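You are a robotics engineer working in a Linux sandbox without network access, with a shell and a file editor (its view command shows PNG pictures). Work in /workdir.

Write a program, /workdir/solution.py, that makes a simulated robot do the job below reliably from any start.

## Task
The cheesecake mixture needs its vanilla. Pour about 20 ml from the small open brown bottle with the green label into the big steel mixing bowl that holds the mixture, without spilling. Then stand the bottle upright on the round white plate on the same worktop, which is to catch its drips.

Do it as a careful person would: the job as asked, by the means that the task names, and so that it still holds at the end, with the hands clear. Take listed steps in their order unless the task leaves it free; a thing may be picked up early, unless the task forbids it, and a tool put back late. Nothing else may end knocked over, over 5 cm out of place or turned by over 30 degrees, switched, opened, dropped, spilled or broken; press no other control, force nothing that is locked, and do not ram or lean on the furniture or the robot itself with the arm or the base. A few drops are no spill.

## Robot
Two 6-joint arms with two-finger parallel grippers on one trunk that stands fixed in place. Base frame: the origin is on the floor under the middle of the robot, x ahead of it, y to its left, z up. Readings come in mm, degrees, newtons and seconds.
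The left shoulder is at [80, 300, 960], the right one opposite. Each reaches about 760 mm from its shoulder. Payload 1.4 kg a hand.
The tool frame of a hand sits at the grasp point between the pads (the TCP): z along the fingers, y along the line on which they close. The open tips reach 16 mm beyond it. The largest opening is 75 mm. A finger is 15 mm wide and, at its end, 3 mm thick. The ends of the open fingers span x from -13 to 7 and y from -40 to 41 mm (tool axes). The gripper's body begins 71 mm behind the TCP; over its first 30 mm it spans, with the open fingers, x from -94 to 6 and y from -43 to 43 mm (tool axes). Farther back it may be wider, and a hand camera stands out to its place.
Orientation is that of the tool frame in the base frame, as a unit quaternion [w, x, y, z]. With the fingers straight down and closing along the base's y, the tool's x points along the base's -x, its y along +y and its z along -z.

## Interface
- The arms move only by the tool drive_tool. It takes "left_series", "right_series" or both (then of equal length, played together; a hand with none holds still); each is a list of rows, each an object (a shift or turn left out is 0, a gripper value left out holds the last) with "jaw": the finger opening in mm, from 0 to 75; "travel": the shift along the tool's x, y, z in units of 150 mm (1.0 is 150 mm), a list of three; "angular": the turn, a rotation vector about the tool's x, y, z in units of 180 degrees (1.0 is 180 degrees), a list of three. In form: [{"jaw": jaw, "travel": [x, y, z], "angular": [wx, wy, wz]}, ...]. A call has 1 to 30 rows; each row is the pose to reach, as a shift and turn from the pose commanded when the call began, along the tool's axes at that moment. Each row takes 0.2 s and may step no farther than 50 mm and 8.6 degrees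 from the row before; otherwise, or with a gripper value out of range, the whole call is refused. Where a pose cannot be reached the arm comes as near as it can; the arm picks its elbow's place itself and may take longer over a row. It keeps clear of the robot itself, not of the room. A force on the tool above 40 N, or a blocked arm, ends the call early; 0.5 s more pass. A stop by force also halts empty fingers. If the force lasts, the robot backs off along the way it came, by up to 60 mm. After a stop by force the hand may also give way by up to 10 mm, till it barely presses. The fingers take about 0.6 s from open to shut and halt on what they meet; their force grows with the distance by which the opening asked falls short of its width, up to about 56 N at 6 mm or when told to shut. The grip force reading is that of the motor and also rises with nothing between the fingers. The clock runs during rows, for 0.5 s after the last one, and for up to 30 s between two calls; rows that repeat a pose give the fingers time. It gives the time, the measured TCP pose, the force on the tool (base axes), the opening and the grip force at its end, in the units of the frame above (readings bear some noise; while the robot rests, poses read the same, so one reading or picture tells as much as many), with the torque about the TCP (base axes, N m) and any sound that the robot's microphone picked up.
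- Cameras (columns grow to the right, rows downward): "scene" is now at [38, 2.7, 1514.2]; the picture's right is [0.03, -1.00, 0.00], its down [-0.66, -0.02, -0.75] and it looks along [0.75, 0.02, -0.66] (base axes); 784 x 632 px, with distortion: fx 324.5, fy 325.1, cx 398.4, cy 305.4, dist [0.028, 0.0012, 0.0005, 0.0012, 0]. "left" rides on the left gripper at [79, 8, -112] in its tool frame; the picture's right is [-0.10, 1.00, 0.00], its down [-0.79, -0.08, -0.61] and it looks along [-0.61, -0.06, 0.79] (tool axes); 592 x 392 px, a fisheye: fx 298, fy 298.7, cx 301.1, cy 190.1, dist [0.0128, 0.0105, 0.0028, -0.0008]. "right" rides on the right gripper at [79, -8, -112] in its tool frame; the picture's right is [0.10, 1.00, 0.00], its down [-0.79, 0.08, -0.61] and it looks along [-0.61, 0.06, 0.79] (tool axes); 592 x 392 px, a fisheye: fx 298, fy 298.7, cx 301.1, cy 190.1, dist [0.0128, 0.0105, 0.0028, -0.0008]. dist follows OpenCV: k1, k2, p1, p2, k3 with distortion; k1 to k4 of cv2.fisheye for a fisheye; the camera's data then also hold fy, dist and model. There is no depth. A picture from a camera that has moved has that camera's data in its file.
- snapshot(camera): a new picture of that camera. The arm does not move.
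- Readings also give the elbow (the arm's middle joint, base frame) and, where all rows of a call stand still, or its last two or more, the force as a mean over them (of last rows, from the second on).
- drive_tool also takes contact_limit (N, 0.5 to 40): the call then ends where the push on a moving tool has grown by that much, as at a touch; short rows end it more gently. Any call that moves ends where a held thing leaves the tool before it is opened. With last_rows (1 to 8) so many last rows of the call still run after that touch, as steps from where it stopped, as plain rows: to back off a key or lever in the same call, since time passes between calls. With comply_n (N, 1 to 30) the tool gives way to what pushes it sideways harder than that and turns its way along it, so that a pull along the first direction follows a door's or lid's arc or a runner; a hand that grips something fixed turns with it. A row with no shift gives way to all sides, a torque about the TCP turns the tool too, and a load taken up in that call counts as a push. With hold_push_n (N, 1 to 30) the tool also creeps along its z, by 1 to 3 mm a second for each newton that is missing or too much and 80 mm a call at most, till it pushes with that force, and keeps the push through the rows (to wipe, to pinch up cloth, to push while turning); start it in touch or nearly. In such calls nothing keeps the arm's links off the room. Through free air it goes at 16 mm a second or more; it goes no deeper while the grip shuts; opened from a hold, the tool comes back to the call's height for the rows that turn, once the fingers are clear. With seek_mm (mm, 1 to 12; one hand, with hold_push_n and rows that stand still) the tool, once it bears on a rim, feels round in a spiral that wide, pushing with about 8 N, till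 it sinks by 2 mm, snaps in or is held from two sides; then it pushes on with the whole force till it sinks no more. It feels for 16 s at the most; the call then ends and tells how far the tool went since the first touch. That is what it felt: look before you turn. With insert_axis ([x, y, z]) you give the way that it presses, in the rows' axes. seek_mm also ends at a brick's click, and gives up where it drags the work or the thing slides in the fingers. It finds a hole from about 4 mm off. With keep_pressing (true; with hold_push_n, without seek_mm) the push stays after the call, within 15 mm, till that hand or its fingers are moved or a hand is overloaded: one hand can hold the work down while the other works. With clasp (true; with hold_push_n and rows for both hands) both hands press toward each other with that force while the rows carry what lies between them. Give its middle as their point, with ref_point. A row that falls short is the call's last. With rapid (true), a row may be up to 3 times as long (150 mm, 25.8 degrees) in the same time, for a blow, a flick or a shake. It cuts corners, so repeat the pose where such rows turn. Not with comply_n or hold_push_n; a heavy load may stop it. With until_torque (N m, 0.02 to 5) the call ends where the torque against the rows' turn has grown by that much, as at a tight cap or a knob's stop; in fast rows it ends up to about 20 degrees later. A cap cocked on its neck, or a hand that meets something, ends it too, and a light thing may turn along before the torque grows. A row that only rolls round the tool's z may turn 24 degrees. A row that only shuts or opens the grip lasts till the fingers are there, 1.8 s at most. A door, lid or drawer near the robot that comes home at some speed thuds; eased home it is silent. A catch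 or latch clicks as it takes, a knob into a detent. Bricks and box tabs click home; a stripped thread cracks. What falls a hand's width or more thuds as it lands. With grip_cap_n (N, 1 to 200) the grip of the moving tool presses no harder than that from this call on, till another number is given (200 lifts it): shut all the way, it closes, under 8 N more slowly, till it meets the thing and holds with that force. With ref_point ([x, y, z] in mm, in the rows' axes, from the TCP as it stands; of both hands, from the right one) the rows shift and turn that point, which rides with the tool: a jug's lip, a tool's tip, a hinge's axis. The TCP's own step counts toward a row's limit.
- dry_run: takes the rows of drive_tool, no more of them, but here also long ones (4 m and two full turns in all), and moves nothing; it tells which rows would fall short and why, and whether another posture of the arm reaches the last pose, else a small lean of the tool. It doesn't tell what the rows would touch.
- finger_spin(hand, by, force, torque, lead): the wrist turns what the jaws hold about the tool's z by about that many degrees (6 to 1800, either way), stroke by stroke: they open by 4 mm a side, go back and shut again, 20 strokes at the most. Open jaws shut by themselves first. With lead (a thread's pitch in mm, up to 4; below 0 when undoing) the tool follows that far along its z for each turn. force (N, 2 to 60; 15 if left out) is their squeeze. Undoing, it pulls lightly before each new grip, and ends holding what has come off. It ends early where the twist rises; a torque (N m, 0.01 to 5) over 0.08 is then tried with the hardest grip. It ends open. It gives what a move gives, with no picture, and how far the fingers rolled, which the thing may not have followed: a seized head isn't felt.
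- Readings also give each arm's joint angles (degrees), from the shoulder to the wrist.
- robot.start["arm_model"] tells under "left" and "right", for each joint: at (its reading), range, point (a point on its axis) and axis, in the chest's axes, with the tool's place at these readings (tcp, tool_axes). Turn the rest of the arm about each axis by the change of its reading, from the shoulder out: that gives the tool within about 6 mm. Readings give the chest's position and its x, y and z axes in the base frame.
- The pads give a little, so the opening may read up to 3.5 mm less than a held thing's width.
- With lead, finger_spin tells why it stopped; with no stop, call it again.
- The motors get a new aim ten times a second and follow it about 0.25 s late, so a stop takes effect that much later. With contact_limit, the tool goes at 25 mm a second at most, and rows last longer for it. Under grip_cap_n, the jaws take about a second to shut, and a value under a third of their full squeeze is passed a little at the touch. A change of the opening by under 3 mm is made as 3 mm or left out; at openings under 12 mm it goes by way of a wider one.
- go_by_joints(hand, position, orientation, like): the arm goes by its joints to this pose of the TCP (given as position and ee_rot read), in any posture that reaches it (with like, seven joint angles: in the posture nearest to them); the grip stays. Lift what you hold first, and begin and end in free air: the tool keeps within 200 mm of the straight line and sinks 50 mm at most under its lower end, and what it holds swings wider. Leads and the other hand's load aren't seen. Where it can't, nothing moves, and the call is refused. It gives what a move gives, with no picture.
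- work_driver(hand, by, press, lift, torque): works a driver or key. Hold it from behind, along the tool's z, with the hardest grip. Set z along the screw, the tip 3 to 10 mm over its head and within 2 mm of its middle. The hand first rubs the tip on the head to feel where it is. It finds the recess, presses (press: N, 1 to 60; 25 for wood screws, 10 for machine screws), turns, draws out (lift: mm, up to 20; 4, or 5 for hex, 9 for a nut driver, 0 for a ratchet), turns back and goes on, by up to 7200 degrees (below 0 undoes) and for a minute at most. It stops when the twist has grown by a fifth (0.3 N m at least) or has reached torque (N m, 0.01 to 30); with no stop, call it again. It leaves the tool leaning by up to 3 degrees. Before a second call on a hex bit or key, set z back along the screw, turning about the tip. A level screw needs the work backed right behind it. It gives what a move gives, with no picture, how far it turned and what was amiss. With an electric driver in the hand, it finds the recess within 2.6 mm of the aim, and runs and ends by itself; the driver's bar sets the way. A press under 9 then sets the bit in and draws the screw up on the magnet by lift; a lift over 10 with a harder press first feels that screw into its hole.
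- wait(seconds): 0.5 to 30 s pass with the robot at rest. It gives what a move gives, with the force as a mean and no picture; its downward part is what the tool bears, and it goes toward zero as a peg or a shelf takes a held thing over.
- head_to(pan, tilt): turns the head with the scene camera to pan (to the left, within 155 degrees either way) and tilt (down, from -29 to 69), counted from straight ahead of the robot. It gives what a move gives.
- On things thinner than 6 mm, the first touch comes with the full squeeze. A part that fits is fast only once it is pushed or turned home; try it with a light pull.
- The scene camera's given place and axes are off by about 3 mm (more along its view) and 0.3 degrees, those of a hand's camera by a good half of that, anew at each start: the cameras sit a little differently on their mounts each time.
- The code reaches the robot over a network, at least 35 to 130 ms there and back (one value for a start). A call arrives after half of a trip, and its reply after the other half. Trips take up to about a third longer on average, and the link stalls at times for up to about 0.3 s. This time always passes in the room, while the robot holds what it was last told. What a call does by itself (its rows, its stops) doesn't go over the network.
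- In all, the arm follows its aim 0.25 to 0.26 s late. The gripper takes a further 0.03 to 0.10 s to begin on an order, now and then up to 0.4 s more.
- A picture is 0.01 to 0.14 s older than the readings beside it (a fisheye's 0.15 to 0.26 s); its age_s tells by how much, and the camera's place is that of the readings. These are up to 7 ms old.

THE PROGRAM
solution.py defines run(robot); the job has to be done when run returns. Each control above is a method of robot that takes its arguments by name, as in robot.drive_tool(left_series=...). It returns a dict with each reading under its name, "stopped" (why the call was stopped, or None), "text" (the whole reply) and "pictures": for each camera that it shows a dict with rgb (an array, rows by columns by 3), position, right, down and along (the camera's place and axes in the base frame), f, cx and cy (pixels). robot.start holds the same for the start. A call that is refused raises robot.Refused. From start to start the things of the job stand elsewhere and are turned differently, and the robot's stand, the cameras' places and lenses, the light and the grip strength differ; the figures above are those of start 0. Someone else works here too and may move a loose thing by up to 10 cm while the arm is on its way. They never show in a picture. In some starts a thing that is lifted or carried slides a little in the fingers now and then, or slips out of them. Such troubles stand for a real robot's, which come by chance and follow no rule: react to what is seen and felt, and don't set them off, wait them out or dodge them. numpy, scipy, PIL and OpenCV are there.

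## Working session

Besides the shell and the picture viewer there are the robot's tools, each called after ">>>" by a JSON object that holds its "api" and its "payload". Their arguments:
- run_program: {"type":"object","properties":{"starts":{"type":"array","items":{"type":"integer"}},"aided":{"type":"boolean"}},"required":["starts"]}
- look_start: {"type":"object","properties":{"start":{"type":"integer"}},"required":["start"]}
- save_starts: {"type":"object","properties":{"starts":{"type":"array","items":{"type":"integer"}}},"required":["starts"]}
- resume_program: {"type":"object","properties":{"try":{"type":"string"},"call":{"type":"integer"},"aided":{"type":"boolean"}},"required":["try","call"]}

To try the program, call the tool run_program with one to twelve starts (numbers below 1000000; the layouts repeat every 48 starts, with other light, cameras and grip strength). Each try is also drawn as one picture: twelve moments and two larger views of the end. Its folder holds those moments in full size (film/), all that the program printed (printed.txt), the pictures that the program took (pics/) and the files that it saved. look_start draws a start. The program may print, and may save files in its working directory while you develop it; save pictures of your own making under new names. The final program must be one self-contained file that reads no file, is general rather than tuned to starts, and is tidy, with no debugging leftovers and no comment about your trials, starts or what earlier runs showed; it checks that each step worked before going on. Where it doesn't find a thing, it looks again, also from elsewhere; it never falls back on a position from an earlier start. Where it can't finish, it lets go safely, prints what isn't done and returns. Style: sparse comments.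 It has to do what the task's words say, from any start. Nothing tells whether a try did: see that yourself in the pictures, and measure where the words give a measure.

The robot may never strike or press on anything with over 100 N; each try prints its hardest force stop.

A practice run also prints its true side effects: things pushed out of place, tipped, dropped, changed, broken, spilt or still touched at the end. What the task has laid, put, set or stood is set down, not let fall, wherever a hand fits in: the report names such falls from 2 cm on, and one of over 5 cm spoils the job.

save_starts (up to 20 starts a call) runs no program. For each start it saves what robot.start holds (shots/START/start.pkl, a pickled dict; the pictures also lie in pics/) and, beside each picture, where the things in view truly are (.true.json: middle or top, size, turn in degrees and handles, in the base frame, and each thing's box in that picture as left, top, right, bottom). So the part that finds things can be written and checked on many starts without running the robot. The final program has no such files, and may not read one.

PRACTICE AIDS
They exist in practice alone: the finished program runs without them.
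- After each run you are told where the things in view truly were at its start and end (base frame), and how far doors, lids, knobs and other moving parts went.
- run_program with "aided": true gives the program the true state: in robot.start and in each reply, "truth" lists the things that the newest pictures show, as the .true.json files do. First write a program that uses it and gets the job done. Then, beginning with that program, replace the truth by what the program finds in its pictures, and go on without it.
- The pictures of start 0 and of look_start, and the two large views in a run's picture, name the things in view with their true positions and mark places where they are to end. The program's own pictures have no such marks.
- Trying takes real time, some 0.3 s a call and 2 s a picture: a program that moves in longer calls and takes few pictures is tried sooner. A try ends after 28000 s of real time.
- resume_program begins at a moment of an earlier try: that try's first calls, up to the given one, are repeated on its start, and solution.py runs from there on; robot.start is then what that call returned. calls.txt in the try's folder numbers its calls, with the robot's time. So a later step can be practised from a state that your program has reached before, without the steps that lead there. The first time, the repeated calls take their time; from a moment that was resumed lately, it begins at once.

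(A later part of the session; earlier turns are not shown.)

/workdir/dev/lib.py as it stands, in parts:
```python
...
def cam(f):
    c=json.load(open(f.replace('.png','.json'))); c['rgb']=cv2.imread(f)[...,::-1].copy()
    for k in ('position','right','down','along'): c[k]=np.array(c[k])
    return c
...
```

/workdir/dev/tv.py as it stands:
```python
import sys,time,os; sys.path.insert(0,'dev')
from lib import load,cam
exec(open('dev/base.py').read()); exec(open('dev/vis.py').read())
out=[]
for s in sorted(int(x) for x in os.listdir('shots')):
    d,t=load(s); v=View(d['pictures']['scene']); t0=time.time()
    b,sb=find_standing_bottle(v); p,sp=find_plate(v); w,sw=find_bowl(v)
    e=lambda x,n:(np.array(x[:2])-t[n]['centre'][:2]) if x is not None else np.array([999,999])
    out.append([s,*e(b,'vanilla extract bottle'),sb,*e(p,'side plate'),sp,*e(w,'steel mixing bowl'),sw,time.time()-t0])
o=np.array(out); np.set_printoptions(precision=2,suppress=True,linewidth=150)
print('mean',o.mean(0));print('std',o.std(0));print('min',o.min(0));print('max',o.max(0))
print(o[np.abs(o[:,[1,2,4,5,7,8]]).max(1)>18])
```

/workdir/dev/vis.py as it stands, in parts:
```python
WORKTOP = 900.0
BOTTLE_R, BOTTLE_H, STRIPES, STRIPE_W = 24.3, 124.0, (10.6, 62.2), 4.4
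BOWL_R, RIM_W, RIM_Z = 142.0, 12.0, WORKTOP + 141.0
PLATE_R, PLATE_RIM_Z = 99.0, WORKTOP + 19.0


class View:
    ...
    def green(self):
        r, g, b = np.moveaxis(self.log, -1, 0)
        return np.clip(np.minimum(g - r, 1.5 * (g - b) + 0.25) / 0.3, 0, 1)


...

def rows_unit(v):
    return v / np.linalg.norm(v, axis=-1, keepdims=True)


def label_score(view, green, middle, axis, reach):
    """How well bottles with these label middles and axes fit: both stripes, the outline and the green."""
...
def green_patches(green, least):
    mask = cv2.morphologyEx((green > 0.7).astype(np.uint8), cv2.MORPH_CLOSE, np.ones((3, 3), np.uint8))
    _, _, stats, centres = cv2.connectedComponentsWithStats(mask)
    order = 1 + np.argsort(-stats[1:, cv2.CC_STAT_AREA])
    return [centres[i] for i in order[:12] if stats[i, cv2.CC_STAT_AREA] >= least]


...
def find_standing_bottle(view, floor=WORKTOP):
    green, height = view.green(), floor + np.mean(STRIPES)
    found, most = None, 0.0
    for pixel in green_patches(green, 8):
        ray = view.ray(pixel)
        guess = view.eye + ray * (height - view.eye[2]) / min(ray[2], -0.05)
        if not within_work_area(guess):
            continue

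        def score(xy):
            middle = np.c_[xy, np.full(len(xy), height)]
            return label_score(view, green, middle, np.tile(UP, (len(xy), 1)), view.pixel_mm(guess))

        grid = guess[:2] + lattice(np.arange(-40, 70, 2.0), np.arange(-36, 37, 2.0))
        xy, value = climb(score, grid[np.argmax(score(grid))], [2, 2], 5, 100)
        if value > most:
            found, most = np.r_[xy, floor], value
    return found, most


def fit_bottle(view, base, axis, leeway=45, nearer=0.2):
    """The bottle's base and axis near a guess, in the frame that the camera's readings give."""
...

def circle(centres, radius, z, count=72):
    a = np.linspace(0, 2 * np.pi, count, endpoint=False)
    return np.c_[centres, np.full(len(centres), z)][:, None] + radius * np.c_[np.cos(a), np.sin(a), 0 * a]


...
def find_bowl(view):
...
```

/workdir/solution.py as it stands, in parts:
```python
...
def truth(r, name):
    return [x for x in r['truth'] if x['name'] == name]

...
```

View /workdir/dev/z.png

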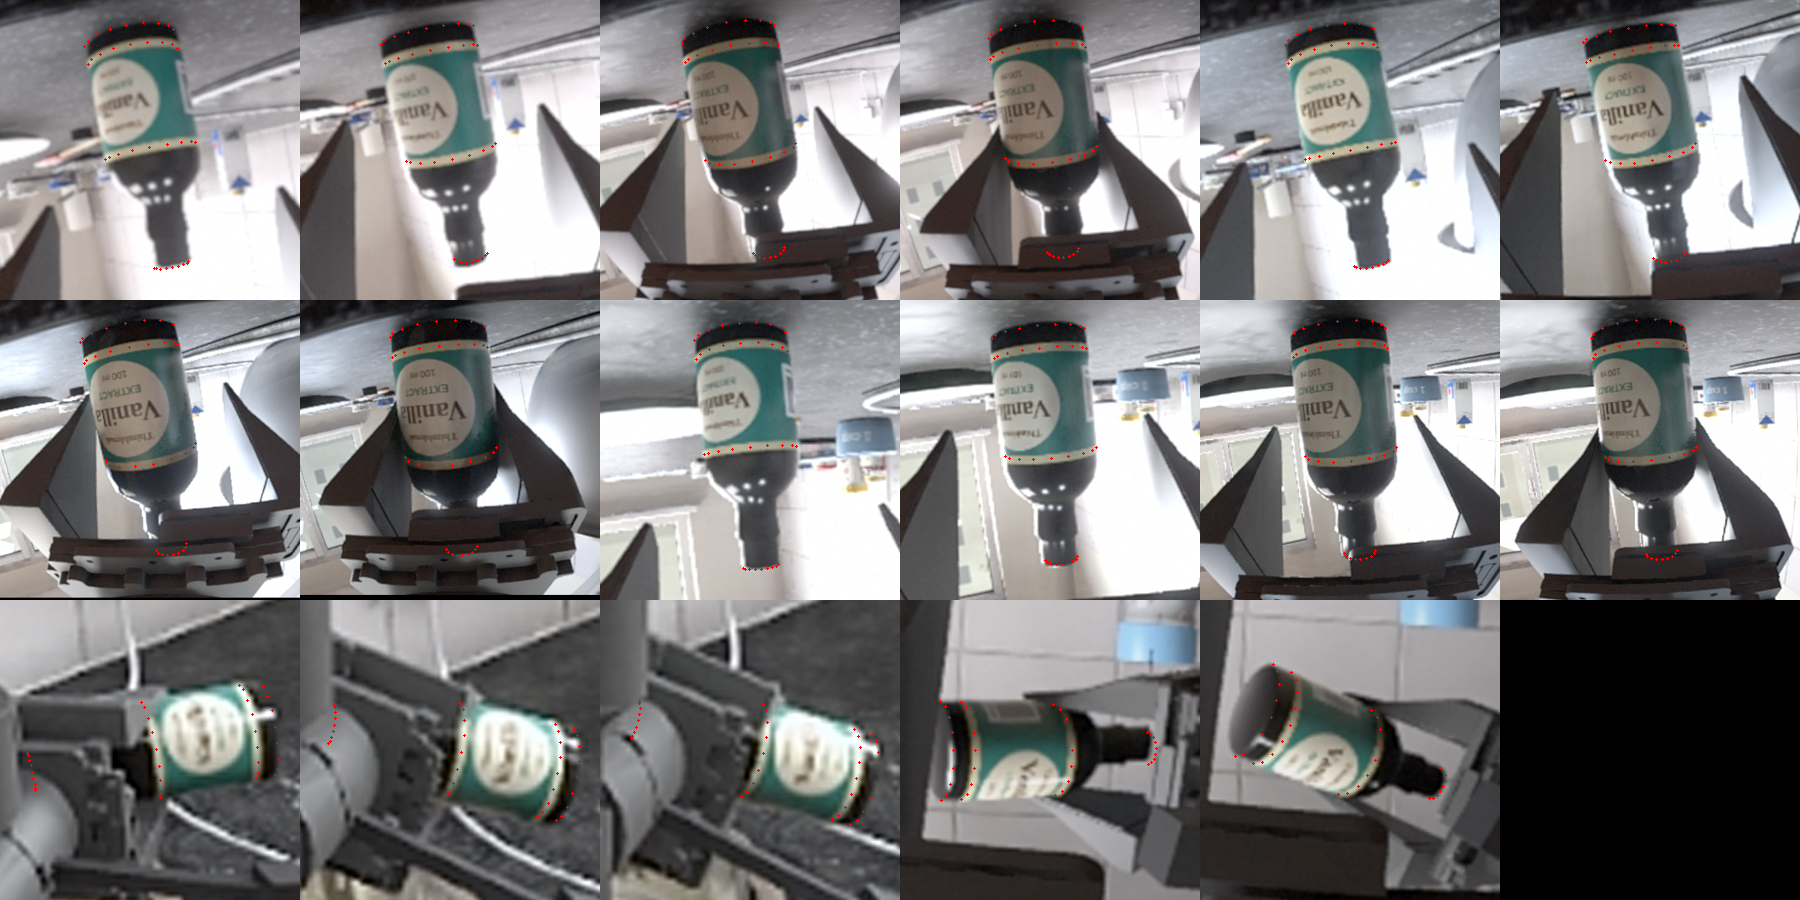

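```bash
cd /workdir
cat > dev/base.py <<'E'
import numpy as np
import cv2
from scipy.spatial.transform import Rotation as Rot

UP = np.array([0.0, 0.0, 1.0])


class Failed(Exception):
    pass


class Slipped(Exception):
    pass


def unit(v):
    return np.asarray(v, float) / np.linalg.norm(v, axis=-1, keepdims=True)


def flat(v):
    return np.array([v[0], v[1], 0.0])


def heading(deg):
    return np.array([np.cos(np.radians(deg)), np.sin(np.radians(deg)), 0.0])


def bearing(v):
    return np.degrees(np.arctan2(v[1], v[0]))


def turn(vector):
    return Rot.from_rotvec(vector).as_matrix()


def turn_of(R):
    return Rot.from_matrix(R).as_rotvec()


def turn_between(a, b):
    normal = np.cross(unit(a), unit(b))
    return turn(normal / np.sinc(angle_between(a, b) / 180))


def angle_between(a, b):
    return np.degrees(np.arccos(np.clip(unit(a) @ unit(b), -1, 1)))


def grip_frame(axis, to_hand, pitch):
    """Tool axes for a side grip on something with this axis, the fingers pitched toward its foot."""
    to_hand = unit(to_hand - (to_hand @ axis) * axis)
    c, s = np.cos(np.radians(pitch)), np.sin(np.radians(pitch))
    x, z = s * to_hand - c * axis, -c * to_hand - s * axis
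    return np.array([x, np.cross(z, x), z]).T


class Arm:
    JOINTS = [0, 1, 3, 4, 5, 6]

    def __init__(self, start, name):
        m, j = start['arm_model'][name], self.JOINTS
        chest, axes = np.array(start['chest position']), np.array(start['chest axes'])
        self.at, self.range = np.array(m['at'])[j], np.array(m['range'])[j]
        self.points = np.array(m['point'])[j] @ axes + chest
        self.axes = unit(np.array(m['axis'])[j] @ axes)
        self.tcp = np.array(m['tcp']) @ axes + chest
        self.R = Rot.from_matrix((np.array(m['tool_axes']) @ axes).T).as_matrix()
        self.shoulder = np.r_[self.points[0, :2], self.points[1, 2]]

    def forward(self, q):
        R, t, points, axes = np.eye(3), np.zeros(3), [], []
        for p, a, angle in zip(self.points, self.axes, np.radians(q - self.at)):
            points.append(R @ p + t)
            axes.append(R @ a)
            step = cv2.Rodrigues(a * angle)[0]
            t, R = t + R @ (p - step @ p), R @ step
        return R @ self.tcp + t, R @ self.R, np.array(points), np.array(axes)

    def solve(self, p, R, q, bend):
        low, high = self.range[:, 0] + 3, self.range[:, 1] - 3
        low[2] = bend
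        q = np.clip(q, low, high)
        for _ in range(30):
            at, frame, points, axes = self.forward(q)
            miss = np.r_[p - at, 200 * cv2.Rodrigues(R @ frame.T)[0].ravel()]
            if np.linalg.norm(miss) < 0.5:
                return q
            J = np.vstack([np.cross(axes, at - points).T, 200 * axes.T])
            step = np.degrees(np.linalg.solve(J.T @ J + 25 * np.eye(6), J.T @ miss))
            q = np.clip(q + step * min(1, 20 / np.abs(step).max()), low, high)
        return None


class Hand:
    def __init__(self, robot, name):
        self.robot, self.name = robot, name
        self.arm = Arm(robot.start, name)
        self.read(robot.start)
        self.aim_p, self.aim_R = self.p, self.R
        self.jaw = float(np.clip(round(self.gap), 0, 75))
        self.held = None

    def read(self, reply):
        self.p = np.array(reply[self.name + '_position'], float)
        w, x, y, z = reply[self.name + '_ee_rot']
        self.R = Rot.from_quat([x, y, z, w]).as_matrix()
        self.q = np.array(reply[self.name + '_joint angles'])[Arm.JOINTS]
        self.gap, self.time = reply[self.name + '_finger_gap'], reply['time']
        self.last = reply  #DEV

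    def reaches(self, p, R, bend=25):
        return any(self.arm.solve(p, R, q, bend) is not None for q in (self.q, self.arm.at))

    def within_reach(self, p, R, bend=30):
        inward = unit(flat(self.arm.shoulder - p))
        for d in range(0, 300, 10):
            if self.reaches(p + d * inward, R, bend):
                return p + d * inward
        raise Failed(f'the {self.name} arm cannot reach a pose on its way')

    def series(self, poses):
        rows = [{'jaw': self.jaw,
                 'travel': (self.aim_R.T @ (p - self.aim_p) / 150).tolist(),
                 'angular': (turn_of(self.aim_R.T @ R) / np.pi).tolist()} for p, R in poses]
        return {self.name + '_series': rows}

    def play(self, poses, **options):
        reply = self.robot.drive_tool(**self.series(poses), **options)
        self.read(reply)
        odd = [l for l in reply['text'].split('\n') if not l.startswith(('left', 'right', 'time', 'chest', 'head')) or 'short' in l]  #DEV
        if odd: log('ODD', odd)  #DEV
        self.aim_p, self.aim_R = poses[-1]
        if reply['stopped'] or np.linalg.norm(self.p - self.aim_p) > 70:
            self.aim_p, self.aim_R = self.p, self.R
        if self.held and not 42 < self.gap < 54:
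            raise Slipped
        return reply['stopped']

    def command(self, p, R, mm=30, deg=6, **options):
        p0, R0 = self.aim_p, self.aim_R
        w = turn_of(R @ R0.T)
        n = int(np.ceil(max(1, np.linalg.norm(p - p0) / mm, np.degrees(np.linalg.norm(w)) / deg)))
        poses = [(p0 + (p - p0) * k / n, turn(w * k / n) @ R0) for k in range(1, n + 1)]
        for i in range(0, n, 30):
            stopped = self.play(poses[i:i + 30], **options)
            if stopped:
                return stopped

    def shift(self, by, **options):
        return self.command(self.aim_p + by, self.aim_R, **options)

    def go(self, p, R, tries=1, near=4, **options):
        """Bring the read pose to p, R; the command leads it by the sag and friction seen so far."""
        for attempt in range(tries):
            if attempt and np.linalg.norm(p - self.p) < near and np.linalg.norm(turn_of(R @ self.R.T)) < 0.025:
                break
            stopped = self.command(p + self.aim_p - self.p, self.aim_R @ self.R.T @ R, **options)
            if stopped:
                raise Failed(f'the {self.name} arm was stopped: {stopped}')

    def set_jaw(self, jaw, rows=3):
        self.jaw = float(jaw)
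        self.play([(self.aim_p, self.aim_R)] * rows)


E
python3 - <<'E'
s=open('/workdir/dev/vis.py').read()
s=s.replace('''def rows_unit(v):
    return v / np.linalg.norm(v, axis=-1, keepdims=True)


''','').replace('rows_unit','unit')
s=s.replace('''    return [centres[i] for i in order[:12] if stats[i, cv2.CC_STAT_AREA] >= least]''','''    return [(centres[i], stats[i, cv2.CC_STAT_HEIGHT]) for i in order[:12] if stats[i, cv2.CC_STAT_AREA] >= least]''')
s=s.replace("for pixel in green_patches(green, 8)","for pixel, _ in green_patches(green, 8)")
s=s.replace('''def circle(''','''def spot_bottle(view, base, axis):
    """The upright bottle in a hand camera's view: near the guess, else at any green patch."""
    best = fit_bottle(view, base, axis)
    for pixel, rows in green_patches(view.green(), 120)[:4]:
        if best[2] > SURE:
            break
        middle = view.eye + view.ray(pixel) * (STRIPES[1] - STRIPES[0] - STRIPE_W) * view.cam['f'] / rows
        if np.linalg.norm(middle - base) < 200:
            fit = fit_bottle(view, middle - np.mean(STRIPES) * axis, axis, 30, 0.3)
            best = max(best, fit, key=lambda f: f[2])
    return best


def circle(''')
s=s.replace("PLATE_R, PLATE_RIM_Z = 99.0, WORKTOP + 19.0\n","PLATE_R, PLATE_RIM_Z, PLATE_WELL_Z = 99.0, WORKTOP + 19.0, WORKTOP + 9.0\nSURE, LIKELY = 0.95, 0.78\n")
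open('/workdir/dev/vis.py','w').write(s+'\n\n')
E
cat > dev/job.py <<'E'
PITCH, GRIP_H = 30.0, 52.0
LIP_OFFSET, POUR_Z, POUR_BEARING = np.array([5.0, -70.0, 0.0]), RIM_Z + 106.0, 105.0


class Job:
    def __init__(self, robot):
        self.robot = robot
        self.left, self.right = Hand(robot, 'left'), Hand(robot, 'right')

    def view(self, camera):
        reply = self.robot.snapshot(camera=camera)
        self.truth = {t['name']: t for t in reply.get('truth', [])}  #DEV
        return View(reply['pictures'][camera])

    def approach_direction(self, hand, spot):
        straight = bearing(spot - hand.arm.shoulder)
        to_bowl = flat(self.bowl - spot)
        if np.linalg.norm(to_bowl) < BOWL_R + 110:
            straight += np.clip(bearing(to_bowl) - straight, -25, 25)
        return heading(straight)

    def take(self, hand, spot):
        ahead, base, axis = self.approach_direction(hand, spot), spot, UP
        stages = [(135, 115, 48), (100, 45, PITCH), (55, 8, PITCH), (0, 0, PITCH)]
        stage = 0
        for _ in range(14):
            back, above, pitch = stages[stage]
            R = grip_frame(axis, -ahead, pitch)
            p = base + (GRIP_H + above) * axis - back * ahead
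            if stage == 0:
                p = hand.within_reach(p, R)
            hand.go(p, R, mm=30 if stage < 2 else 14)
            seen, seen_axis, score = spot_bottle(self.view(hand.name), base, axis)
            show(hand, f'take {stage} seen {(seen - base).round(1)} {np.degrees(seen_axis[:2]).round(1)} {score:.2f}')  #DEV
            if score < LIKELY:
                return False
            moved = np.linalg.norm(seen - base)
            base, axis = seen, seen_axis
            miss = grip_frame(axis, -ahead, 0).T @ (base + GRIP_H * axis - hand.p)
            if moved > 45:
                ahead = self.approach_direction(hand, base)
                if stage:
                    hand.shift(-60 * flat(hand.R[:, 2]) + 40 * UP)
                stage = 0
            elif stage < 3:
                stage += 1
            elif np.all(np.abs(miss) < [5, 5, 3.5]):
                break
        else:
            return False
        log('miss', miss.round(1))  #DEV
        hand.set_jaw(0)
        show(hand, f'shut {hand.last[hand.name + "_finger_force"]}')  #DEV
        if not 42 < hand.gap < 54:
            hand.set_jaw(75)
            return False
        hand.held = hand.R.T @ (base - hand.p), hand.R.T @ axis
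        hand.vertical, hand.floor = axis, base[2]
        self.check_hold(hand)
        return True

    def check_hold(self, hand):
        base, axis = hand.p + hand.R @ hand.held[0], hand.R @ hand.held[1]
        base, axis, score = fit_bottle(self.view(hand.name), base, axis, 24, 0.08)
        if score > LIKELY:
            hand.held = hand.R.T @ (base - hand.p), hand.R.T @ axis
        log('hold', round(score, 2), 'h', (-hand.held[0] @ hand.held[1]).round(1), hand.held[0].round(1), hand.held[1].round(3), tr(self))  #DEV
        return score > LIKELY

    def pick(self, hand, spot):
        for _ in range(4):
            if self.take(hand, spot):
                start = hand.p, hand.R
                try:
                    hand.shift(35 * UP, mm=10)
                    show(hand, 'lift')  #DEV
                    self.check_hold(hand)
                    hand.go(start[0] + 60 * UP, start[1], mm=15)
                    show(hand, 'lift')  #DEV
                    self.check_hold(hand)
                    return
                except Slipped:
                    hand.held = None
                    show(hand, 'slipped')  #DEV
                    self.view(hand.name); log(tr(self))  #DEV
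                    hand.set_jaw(75)
            hand.shift(-70 * unit(flat(hand.R[:, 2])) + 20 * UP)
        raise Failed('the bottle could not be picked up')

    def pour_pose(self, tilt, back=0.0, z=POUR_Z):
        """The pose of the left hand that holds the lip over the bowl, or so far short of it."""
        toward, t = heading(POUR_BEARING), np.radians(tilt)
        axis, top = UP * np.cos(t) + toward * np.sin(t), UP * np.sin(t) - toward * np.cos(t)
        base, held_axis = self.left.held
        R = grip_frame(axis, heading(POUR_BEARING + 90) + 0.07 * top, PITCH)
        R = turn_between(R @ held_axis, axis) @ R
        lip = self.bowl + LIP_OFFSET - back * toward
        p = lip - R @ (base + BOTTLE_H * held_axis)
        return np.r_[p[:2], z], R

    def to_reading(self, p, R):
        shoulder = self.left.arm.shoulder
        return shoulder + self.bend @ (p - shoulder), self.bend @ R

    def measure_bend(self):
        """The turn about the shoulder from where the held bottle is seen to where the readings put it."""
        hand, view = self.left, self.view('scene')
        axis = hand.R @ hand.held[1]
        read = hand.p + hand.R @ hand.held[0] + np.mean(STRIPES) * axis
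        shoulder = hand.arm.shoulder
        guess = shoulder + self.bend.T @ (read - shoulder)
        base, axis, score = fit_bottle(view, guess - np.mean(STRIPES) * axis, axis, 48, 0.02)
        ray = unit(base + np.mean(STRIPES) * axis - view.eye)
        along = ray @ (shoulder - view.eye)
        reach = along ** 2 + np.sum((read - shoulder) ** 2) - np.sum((shoulder - view.eye) ** 2)
        seen = view.eye + ray * (along + np.sqrt(max(reach, 0)))
        log('bend', round(score, 2), 'seen-read', (seen - read).round(1), 'centre', (seen + 25.6 * axis).round(0), 'tilt', angle_between(axis, UP).round(1), 'read', angle_between(hand.R @ hand.held[1], UP).round(1), tr(self))  #DEV
        if score < LIKELY or np.linalg.norm(seen - read) > 75:
            return False
        self.bend = turn_between(seen - shoulder, read - shoulder)
        return True

    def carry_to_bowl(self):
        hand = self.left
        self.bend = turn(np.radians(1.5) * heading(bearing(self.bowl - hand.arm.shoulder) - 90))
        self.way = [(hand.p, hand.R)]
        for tilt, back, z in [(25, 130, RIM_Z + 60), (55, 60, POUR_Z)]:
            p, R = self.pour_pose(tilt, back, z)
            p, R = self.to_reading(hand.within_reach(p, R), R)
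            hand.go(p, R, mm=22, deg=5)
            self.way.append((p, R))
            show(hand, 'way')  #DEV
        self.check_hold(hand)
        self.measure_bend()
        hand.go(*self.to_reading(*self.pour_pose(68)), 2, 8, mm=15, deg=3)
        show(hand, 'over')  #DEV
        self.measure_bend()
        hand.go(*self.to_reading(*self.pour_pose(69)), 2, 5, mm=15, deg=3)
        show(hand, 'over')  #DEV

    def watch_pose(self):
        lip = self.bowl + LIP_OFFSET
        look = heading(bearing(lip - self.right.arm.shoulder) + 14)
        R = grip_frame(UP, -look, 36)
        return self.right.within_reach(flat(lip) - 235 * look + (RIM_Z + 35) * UP, R), R

    def set_down(self, hand, spot):
        pass

    def run(self):
        view = View(self.robot.start['pictures']['scene'])
        self.bowl = np.r_[find_bowl(view)[0], RIM_Z]
        spot = find_standing_bottle(view)[0]
        self.left.shift(120 * UP - 30 * heading(90))
        self.pick(self.left, spot)
        self.carry_to_bowl()
        self.right.shift(130 * UP)
        self.right.go(*self.watch_pose(), 2, 8)
        show(self.right, 'watch')  #DEV
        experiment(self)  #DEV


def run(robot):
    Job(robot).run()
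E
cat > dev/devlog.py <<'E'


def log(*a):
    with open('log.txt', 'a') as f: print(*a, file=f)

def show(h, tag):
    e = np.degrees(turn_of(h.R @ h.aim_R.T))
    log(tag, '| t', h.time, 'p', h.p.round(0), 'err', (h.p - h.aim_p).round(0), e.round(1), 'q', h.q.round(0), 'gap', h.gap, 'Fz', h.last[h.name + '_force'][2])

def tr(job):
    t = job.truth.get('vanilla extract bottle')
    return 'TRUE', t and (t['centre'], t['tilt'], t['foot_top_z'])

def dump(job):
    hand = job.left
    job.right.shift(np.array([-100, -130, 0]))
    hand.go(*job.way[2], mm=22)
    p, R = job.pour_pose(112, 0, 1110)
    p = p + [-120, -170, 0]
    hand.go(p, hand.R); hand.go(p, R)
    job.robot.wait(seconds=20)
E
cat > dev/x1.py <<'E'
def experiment(job):
    import pickle
    hand = job.left; d = heading(POUR_BEARING + 90); data = []
    def shot(cams):
        for c in cams:
            r = job.robot.snapshot(camera=c)
            t = [x for x in r.get('truth', []) if 'extract' in x['name']]
            data.append(dict(cam=c, pic=r['pictures'][c], truth=t, time=hand.time, p=hand.p, R=hand.R, held=hand.held, taken=r['taken']))
    def tilt(step):
        lip = hand.aim_p + hand.aim_R @ (hand.held[0] + BOTTLE_H * hand.held[1])
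        Q = turn(d * np.radians(step))
        hand.command(lip + Q @ (hand.aim_p - lip), Q @ hand.aim_R, deg=2 if step > 0 else 8)
        show(hand, f'tilt {angle_between(hand.R @ hand.held[1], UP):.2f}')
    shot(['right', 'right'])
    for step, n in [(7, 0), (2, 0), (2, 0), (2, 1), (2, 1), (2, 2), (2, 6)]:
        tilt(step); shot(['right', 'right', 'right', 'left'])
        for k in range(n):
            hand.read(job.robot.wait(seconds=0.5 + (k > 2))); shot(['right', 'right'])
    tilt(-20); shot(['right'])
    pickle.dump(data, open('data.pkl', 'wb'))
    dump(job)
E
cat > dev/build.py <<'E'
import sys,re
mode=sys.argv[1]
s=''.join(open(f'/workdir/dev/{f}.py').read() for f in ('base','vis','job'))
if mode=='final':
    s='\n'.join(l for l in s.split('\n') if not l.endswith('#DEV'))
else:
    s+=open('/workdir/dev/devlog.py').read()+''.join('\n'+open(f).read() for f in sys.argv[2:])
open('/workdir/solution.py','w').write(s)
compile(s,'solution.py','exec')
E
python3 dev/build.py dev dev/x1.py
```

```text
(no output)
```

>>> {"api": "run_program", "payload": {"starts": [8,0], "aided": true}}

```text
start 8: the program ran to its end; ended at 84 s after 100 calls; force stops 0; side effects: vanilla bottle tipped; spilled 46 ml or g; vanilla bottle is still touched; something was spilt; picture: runs/008_start8/film.png
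truly, at the start (base frame, mm): vanilla extract bottle middle [540.0, -59.0, 962.0], turned -81.0 degrees; steel mixing bowl middle [649.0, 231.0, 973.0], turned -45.0 degrees; side plate middle [638.0, -232.0, 910.0], turned 125.0 degrees; mixer speed switch middle [368.0, 355.0, 1014.0], slid to -0.0 (shut 0.0, open 21.0); hand mixer middle [428.0, 326.0, 1002.0], turned -26.0 degrees; beater middle [528.0, 258.0, 1057.0], turned 64.0 degrees; beater middle [543.0, 291.0, 1057.0], turned 64.0 degrees; front left ring key middle [643.0, 127.0, 903.0], slid to -0.0 (shut 0.0, open 2.0); back left ring key middle [661.0, 108.0, 903.0], slid to -0.0 (shut 0.0, open 2.0); right pan cupboard door middle [391.0, 286.0, 509.0], turned to 0.0 degrees (shut 0.0, open 92.0); top baking drawer middle [764.0, -205.0, 756.0], slid to 0.0 (shut 0.0, open 380.0); bamboo chopping board middle [607.0, 507.0, 911.0], turned -47.0 degrees; front right ring key middle [680.0, 90.0, 903.0], slid to -0.0 (shut 0.0, open 2.0); dessert glass middle [378.0, 653.0, 941.0], turned -45.0 degrees; black bottle cap middle [785.0, -148.0, 908.0], turned -45.0 degrees; strawberry middle [582.0, 554.0, 941.0], turned -25.0 degrees
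truly, at the end (base frame, mm): vanilla extract bottle middle [555.0, -77.0, 1123.0], turned 39.0 degrees; steel mixing bowl middle [649.0, 231.0, 973.0], turned -45.0 degrees; side plate middle [638.0, -232.0, 910.0], turned 125.0 degrees; back right ring key middle [698.0, 71.0, 903.0], slid to -0.0 (shut 0.0, open 2.0); front right ring key middle [680.0, 90.0, 903.0], slid to -0.0 (shut 0.0, open 2.0); hob minus key middle [724.0, 45.0, 903.0], slid to -0.0 (shut 0.0, open 2.0); back left ring key middle [661.0, 108.0, 903.0], slid to -0.0 (shut 0.0, open 2.0); hob plus key middle [744.0, 25.0, 903.0], slid to -0.0 (shut 0.0, open 2.0); front left ring key middle [643.0, 127.0, 903.0], slid to -0.0 (shut 0.0, open 2.0); hob power key middle [770.0, -1.0, 903.0], slid to -0.0 (shut 0.0, open 2.0); black bottle cap middle [785.0, -148.0, 908.0], turned -45.0 degrees; beater middle [528.0, 258.0, 1057.0], turned 64.0 degrees; beater middle [543.0, 291.0, 1057.0], turned 64.0 degrees; mixer cord middle [846.0, 116.0, 909.0]; hand mixer middle [428.0, 326.0, 1002.0], turned -26.0 degrees; top baking drawer middle [764.0, -205.0, 756.0], slid to 0.0 (shut 0.0, open 380.0)
truly, parts that move: mixer speed switch slides from 0 (shut) to 21 (open) mm: -0 at the start, -0 to -0 on the way, -0 at the end; front left ring key slides from 0 (shut) to 2 (open) mm: -0 at the start, -0 to -0 on the way, -0 at the end; back left ring key slides from 0 (shut) to 2 (open) mm: -0 at the start, -0 to -0 on the way, -0 at the end; right pan cupboard door turns from 0 (shut) to 92 (open) degrees: 0 at the start, 0 to 0 on the way, 0 at the end; top baking drawer slides from 0 (shut) to 380 (open) mm: 0 at the start, 0 to 0 on the way, 0 at the end; front right ring key slides from 0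 (shut) to 2 (open) mm: -0 at the start, -0 to -0 on the way, -0 at the end; back right ring key slides from 0 (shut) to 2 (open) mm: -0 at the start, -0 to -0 on the way, -0 at the end; hob minus key slides from 0 (shut) to 2 (open) mm: -0 at the start, -0 to -0 on the way, -0 at the end

start 0: the program crashed; ended at 63 s after 99 calls; force stops 0; side effects: vanilla bottle tipped; vanilla bottle is still touched; picture: runs/008_start0/film.png
truly, at the start (base frame, mm): vanilla extract bottle middle [580.0, 79.0, 962.0], turned -72.0 degrees; steel mixing bowl middle [720.0, 302.0, 973.0], turned -45.0 degrees; side plate middle [716.0, -163.0, 910.0], turned -70.0 degrees; mixer speed switch middle [438.0, 425.0, 1014.0], slid to -0.0 (shut 0.0, open 21.0); hand mixer middle [498.0, 397.0, 1002.0], turned -26.0 degrees; beater eject button middle [444.0, 423.0, 1062.0], slid to -0.0 (shut 0.0, open 5.0); beater middle [599.0, 329.0, 1057.0], turned 64.0 degrees; beater middle [614.0, 361.0, 1057.0], turned 64.0 degrees; right pan cupboard door middle [462.0, 357.0, 509.0], turned to 0.0 degrees (shut 0.0, open 92.0); front left ring key middle [713.0, 197.0, 903.0], slid to -0.0 (shut 0.0, open 2.0); back left ring key middle [732.0, 179.0, 903.0], slid to -0.0 (shut 0.0, open 2.0)
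truly, at the end (base frame, mm): vanilla extract bottle middle [613.0, -89.0, 1102.0], turned 17.0 degrees; steel mixing bowl middle [720.0, 302.0, 973.0], turned -45.0 degrees; side plate middle [716.0, -163.0, 910.0], turned -70.0 degrees; black bottle cap middle [856.0, -78.0, 908.0], turned -45.0 degrees; hob plus key middle [815.0, 96.0, 903.0], slid to -0.0 (shut 0.0, open 2.0); hob minus key middle [795.0, 116.0, 903.0], slid to -0.0 (shut 0.0, open 2.0); hob power key middle [841.0, 70.0, 903.0], slid to -0.0 (shut 0.0, open 2.0); back right ring key middle [769.0, 142.0, 903.0], slid to -0.0 (shut 0.0, open 2.0); front right ring key middle [750.0, 161.0, 903.0], slid to -0.0 (shut 0.0, open 2.0); back left ring key middle [732.0, 179.0, 903.0], slid to -0.0 (shut 0.0, open 2.0); front left ring key middle [713.0, 197.0, 903.0], slid to -0.0 (shut 0.0, open 2.0); top baking drawer middle [835.0, -134.0, 756.0], slid to 0.0 (shut 0.0, open 380.0); beater middle [599.0, 329.0, 1057.0], turned 64.0 degrees; mixer cord middle [916.0, 187.0, 909.0]; beater middle [614.0, 361.0, 1057.0], turned 64.0 degrees
truly, parts that move: mixer speed switch slides from 0 (shut) to 21 (open) mm: -0 at the start, -0 to -0 on the way, -0 at the end; beater eject button slides from 0 (shut) to 5 (open) mm: -0 at the start, -0 to -0 on the way, -0 at the end; right pan cupboard door turns from 0 (shut) to 92 (open) degrees: 0 at the start, 0 to 0 on the way, 0 at the end; front left ring key slides from 0 (shut) to 2 (open) mm: -0 at the start, -0 to -0 on the way, -0 at the end; back left ring key slides from 0 (shut) to 2 (open) mm: -0 at the start, -0 to -0 on the way, -0 at the end; front right ring key slides from 0 (shut) to 2 (open) mm: -0 at the start, -0 to -0 on the way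, -0 at the end; back right ring key slides from 0 (shut) to 2 (open) mm: -0 at the start, -0 to -0 on the way, -0 at the end; top baking drawer slides from 0 (shut) to 380 (open) mm: 0 at the start, 0 to 0 on the way, 0 at the end
Traceback (most recent call last):
  File "solution.py", line 535, in run
    Job(robot).run()
    ~~~~~~~~~~~~~~^^
  File "solution.py", line 531, in run
    experiment(self)  #DEV
    ~~~~~~~~~~^^^^^^
  File "solution.py", line 578, in experiment
    dump(job)
    ~~~~^^^^^
  File "solution.py", line 555, in dump
    hand.go(p, hand.R); hand.go(p, R)
                        ~~~~~~~^^^^^^
  File "solution.py", line 159, in go
    raise Failed(f'the {self.name} arm was stopped: {stopped}')
<run_path>.Failed: the left arm was stopped: stopped in row 10 (left hand): the arm was blocked (arm near the other arm); the commanded pose is now the measured one
```

```bash
cd /workdir; for D in $(ls -d runs/* | tail -2); do echo $D; cut -c1-200 $D/log.txt; done
```

```text
runs/008_start0
take 0 seen [ 21.8 -30.5   0.1] [7.2 1.6] 0.86 | t 4.5 p [ 458.  136. 1072.] err [-2.  1. -0.] [-0.2  0.4  0.4] q [22.  8. 83. 47. 90.  0.] gap 74.9 Fz -5.1
take 1 seen [-21.5  11.3  11.6] [3.  4.5] 1.09 | t 6.6 p [ 528.   94. 1003.] err [-1.  1.  6.] [ 0.3 -0.5 -0.1] q [23. 16. 96. 13. 88.  3.] gap 74.9 Fz 1.7
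take 2 seen [-3.4  6.4  1.5] [2.6 4.5] 1.20 | t 8.2 p [538.  88. 972.] err [-0. -1.  6.] [ 0.2 -0.4 -0.1] q [ 23.  18. 104.  -1.  87.   5.] gap 74.9 Fz 0.7
take 3 seen [-1.4  1.9  0.3] [2.1 5. ] 1.29 | t 10.0 p [583.  75. 963.] err [-1. -1.  4.] [-0.2 -0.6  0.1] q [22. 28. 93. -0. 87.  5.] gap 74.9 Fz -2.1
miss [-2.5  1.8 -1.6]
shut 56.2 | t 11.8 p [583.  75. 963.] err [-1. -1.  5.] [-0.2 -0.6  0. ] q [22. 28. 93. -0. 87.  5.] gap 46.9 Fz 0.7
hold 1.28 h 49.1 [42.7  1.3 24.3] [-0.835 -0.008 -0.55 ] ('TRUE', ([579.0, 78.0, 962.0], 0, [900.0, 1024.0]))
lift | t 13.4 p [578.  77. 975.] err [ -6.   1. -19.] [1.2 2.7 0.1] q [22. 28. 88.  9. 87.  5.] gap 46.9 Fz -4.4
hold 1.27 h 49.4 [43.1  1.8 24.3] [-0.837 -0.008 -0.547] ('TRUE', ([575.0, 81.0, 972.0], 4, [909.0, 1036.0]))
lift | t 15.1 p [ 586.   75. 1018.] err [ -4.   1. -25.] [1.4 3.3 0.1] q [22. 26. 82. 13. 87.  5.] gap 46.9 Fz -3.5
hold 1.2 h 49.9 [43.6  0.8 24.5] [-0.841 -0.018 -0.541] ('TRUE', ([582.0, 78.0, 1014.0], 1, [952.0, 1076.0]))
way | t 18.0 p [ 649.  120. 1141.] err [-4. -2.  0.] [ 0.4 -0.  -0.7] q [ 19.  43.  30.  44. 108.  41.] gap 46.9 Fz -0.9
way | t 19.9 p [ 698.  144. 1143.] err [  0.  -0. -20.] [1.3 2.9 0.1] q [10. 49. 27. 37. 90. 61.] gap 46.9 Fz 2.3
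hold 1.14 h 52.4 [45.7  1.8 25.8] [-0.84  -0.029 -0.541] ('TRUE', ([689.0, 144.0, 1128.0], 48, [1061.0, 1196.0]))
bend 1.04 seen-read [  5.4  -0.1 -21.6] centre [ 700.  150. 1128.] tilt 51.7 read 53.1 ('TRUE', ([689.0, 144.0, 1128.0], 48, [1061.0, 1196.0]))
ODD ['left hand out of reach, approached as far as the arm can: row 3 (row 3: the arm is stretched; short by 9.0 mm and 2.0 degrees)']
ODD ['left hand out of reach, approached as far as the arm can: row 1 (row 1: the arm is stretched; short by 9.0 mm and 2.0 degrees)']
over | t 22.7 p [ 723.  158. 1118.] err [0. 0. 0.] [0. 0. 0.] q [ 8. 59. 14. 39. 85. 66.] gap 46.9 Fz -6.4
bend 1.01 seen-read [-3.5 -0.8 13.9] centre [ 714.  164. 1137.] tilt 59.1 read 58.5 ('TRUE', ([708.0, 158.0, 1137.0], 56, [1073.0, 1200.0]))
ODD ['left hand out of reach, approached as far as the arm can: row 2 (row 2: the arm is stretched; short by 13.0 mm and 3.0 degrees)']
ODD ['left hand out of reach, approached as far as the arm can: row 1 (row 1: the arm is stretched; short by 9.0 mm and 2.0 degrees)']
over | t 25.0 p [ 730.  163. 1139.] err [-56. -30.  15.] [12.2  2.2  0.1] q [ 6. 59. 14. 35. 83. 68.] gap 46.9 Fz -4.2
ODD ['right hand out of reach, approached as far as the arm can: row 5 (row 5: joint 4 at its end (1 is at the shoulder); short by 4.0 mm and 0.0 degrees)']
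watch | t 29.8 p [ 550.   23. 1080.] err [-2. -4. -2.] [-0.1  0.1 -0.4] q [ 29.  42.  37.  49.  72. -14.] gap 74.9 Fz -6.8
tilt 69.03 | t 31.4 p [ 732.  160. 1142.] err [-55. -31.   9.] [12.4  3.7 -0.6] q [ 6. 66.  0. 39. 80. 74.] gap 46.9 Fz -11.6
tilt 71.44 | t 32.7 p [ 731.  161. 1160.] err [-55. -30.  25.] [12.4  2.  -0.3] q [ 6. 66.  0. 37. 80. 76.] gap 46.9 Fz -10.0
tilt 72.36 | t 34.0 p [ 733.  160. 1160.] err [-54. -30.  22.] [13.3  2.6 -0.3] q [ 6. 66.  1. 36. 80. 77.] gap 46.9 Fz -8.6
tilt 75.05 | t 35.3 p [ 733.  159. 1167.] err [-54. -32.  26.] [12.6  2.7 -0.4] q [ 6. 66.  1. 35. 79. 79.] gap 46.9 Fz -8.1
tilt 77.00 | t 37.9 p [ 734.  159. 1172.] err [-53. -32.  29.] [12.7  2.5 -0.9] q [ 5. 66.  1. 34. 78. 81.] gap 46.9 Fz -6.0
tilt 78.83 | t 40.5 p [ 734.  158. 1177.] err [-53. -32.  32.] [12.8  2.7 -1.1] q [ 5. 66.  1. 33. 77. 83.] gap 46.9 Fz -6.6
tilt 78.83 | t 44.1 p [ 734.  158. 1177.] err [-53. -32.  29.] [14.7  3.2 -1.1] q [ 5. 66.  1. 33. 77. 83.] gap 46.9 Fz -6.4
tilt 62.58 | t 56.1 p [ 727.  169. 1143.] err [-59. -24.  19.] [11.2  1.9  0.1] q [ 6. 62.  6. 39. 83. 68.] gap 46.2 Fz -7.4
ODD ['stops so far: 1', 'stopped in row 10 (left hand): the arm was blocked (arm near the other arm); the commanded pose is now the measured one']
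runs/008_start8
take 0 seen [ -5.1 -11.5  10.5] [-1.1  3. ] 1.05 | t 5.1 p [ 434.   22. 1070.] err [-1.  3.  1.] [0.  0.3 0.6] q [37. 16. 73. 49. 91.  0.] gap 75.0 Fz 3.0
take 1 seen [ 2.4  1.7 -2.1] [-1.1  2.9] 1.28 | t 6.8 p [ 459.   -9. 1006.] err [ 3.  1. -1.] [0.4 0.  0.2] q [ 38.  10. 108.  -1.  90.   1.] gap 75.0 Fz 2.0
take 2 seen [ 0.3  5.3 -2.6] [1.8 0.2] 1.31 | t 8.8 p [489. -33. 969.] err [-3.  3. -0.] [0.6 0.3 0.1] q [ 38.  21. 103.  -6.  90.   2.] gap 75.0 Fz 2.1
take 3 seen [ 1.3  6.4 -1.1] [1.7 0.6] 1.37 | t 10.8 p [541. -70. 963.] err [-3. -2.  5.] [-0.6 -0.6  0.1] q [37. 36. 80.  4. 90.  2.] gap 75.0 Fz -1.3
take 3 seen [-0.4  0.1  0.7] [1.2 0.2] 1.40 | t 11.9 p [546. -60. 960.] err [ 0. -2.  8.] [-0.7 -0.6  0.3] q [36. 36. 80.  5. 89.  1.] gap 75.0 Fz 0.6
miss [ 2.4 -1.8 -3.4]
shut 50.7 | t 13.7 p [546. -60. 960.] err [ 0. -3.  8.] [-0.7 -0.5 -0.1] q [36. 36. 80.  5. 88.  1.] gap 47.1 Fz 1.4
hold 1.32 h 54.4 [49.   0.4 24. ] [-0.864 -0.015 -0.503] ('TRUE', ([541.0, -58.0, 962.0], 0, [900.0, 1024.0]))
lift | t 15.3 p [538. -54. 964.] err [ -7.   3. -23.] [1.7 2.7 0. ] q [36. 36. 76. 13. 88.  1.] gap 47.1 Fz -3.9
hold 1.35 h 53.5 [48.2  0.6 23.8] [-0.846 -0.004 -0.533] ('TRUE', ([534.0, -53.0, 965.0], 4, [901.0, 1029.0]))
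lift | t 17.0 p [ 548.  -61. 1015.] err [ -4.   2. -27.] [ 1.9  3.  -0. ] q [36. 36. 68. 18. 88.  1.] gap 47.1 Fz -4.9
hold 1.32 h 53.7 [47.6  0.2 25.2] [-0.846 -0.014 -0.532] ('TRUE', ([544.0, -60.0, 1015.0], 1, [953.0, 1078.0]))
way | t 20.5 p [ 612.   42. 1131.] err [ -5.  -1. -12.] [ 1.2  1.9 -1.2] q [ 29.  46.  24.  51. 117.  47.] gap 47.1 Fz -6.5
way | t 22.3 p [ 669.   56. 1147.] err [  1.  -1. -28.] [ 2.4  3.6 -0.3] q [ 21.  44.  35.  32. 101.  65.] gap 47.1 Fz -1.3
hold 1.16 h 58.4 [50.4  0.8 30.3] [-0.793 -0.012 -0.609] ('TRUE', ([663.0, 53.0, 1142.0], 53, [1078.0, 1207.0]))
bend 1.0 seen-read [-1.6 -6.5 -4.5] centre [ 662.   51. 1144.] tilt 57.3 read 53.9 ('TRUE', ([663.0, 53.0, 1143.0], 53, [1078.0, 1207.0]))
over | t 24.9 p [ 679.  110. 1148.] err [  3.  -1. -32.] [1.8 4.2 0.1] q [12. 36. 56. 14. 83. 74.] gap 47.1 Fz 3.4
bend 1.16 seen-read [-0.6 -4.8 -3.8] centre [ 672.  107. 1144.] tilt 72.0 read 68.8 ('TRUE', ([676.0, 108.0, 1141.0], 69, [1087.0, 1196.0]))
over | t 26.0 p [ 678.  109. 1152.] err [  5.   1. -31.] [1.8 4.3 0.4] q [12. 36. 56. 13. 83. 74.] gap 47.1 Fz 4.8
ODD ['right hand out of reach, approached as far as the arm can: row 5 (row 5: joint 4 at its end (1 is at the shoulder); short by 5.0 mm and 0.0 degrees)']
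watch | t 31.1 p [ 506.  -27. 1075.] err [-3. -3. -4.] [-0.4  0.1 -0.7] q [ 26.  22.  70.  38.  70. -15.] gap 75.0 Fz 1.1
tilt 76.41 | t 32.7 p [ 679.  106. 1160.] err [  5.  -0. -30.] [1.7 4.1 0.2] q [11. 34. 62.  5. 81. 80.] gap 47.1 Fz 0.0
tilt 78.05 | t 33.7 p [ 679.  105. 1160.] err [  5.  -1. -32.] [1.9 4.5 0. ] q [11. 34. 63.  3. 81. 82.] gap 47.1 Fz -4.3
tilt 80.34 | t 34.7 p [ 680.  105. 1164.] err [  6.  -1. -31.] [1.7 4.3 0.2] q [11. 34. 64.  1. 81. 84.] gap 47.1 Fz -0.9
tilt 82.06 | t 35.8 p [ 680.  104. 1165.] err [  6.  -1. -32.] [ 1.9  4.4 -0. ] q [11. 34. 65. -1. 81. 86.] gap 47.1 Fz 1.3
tilt 84.18 | t 38.0 p [ 680.  104. 1167.] err [  6.  -2. -32.] [1.8 4.5 0.1] q [11. 34. 66. -3. 81. 87.] gap 47.1 Fz 1.3
tilt 86.20 | t 40.4 p [ 680.  103. 1169.] err [  6.  -2. -33.] [1.8 4.4 0.1] q [11. 33. 68. -6. 81. 89.] gap 46.8 Fz -2.8
tilt 88.30 | t 44.0 p [ 681.  103. 1174.] err [  7.  -2. -30.] [1.8 4.  0.2] q [11. 33. 69. -8. 81. 91.] gap 46.8 Fz 0.4
tilt 70.35 | t 55.7 p [ 670.  109. 1173.] err [-3.  1. -8.] [ 0.3  1.7 -0.5] q [12. 34. 57. 12. 82. 74.] gap 46.8 Fz -5.8
```

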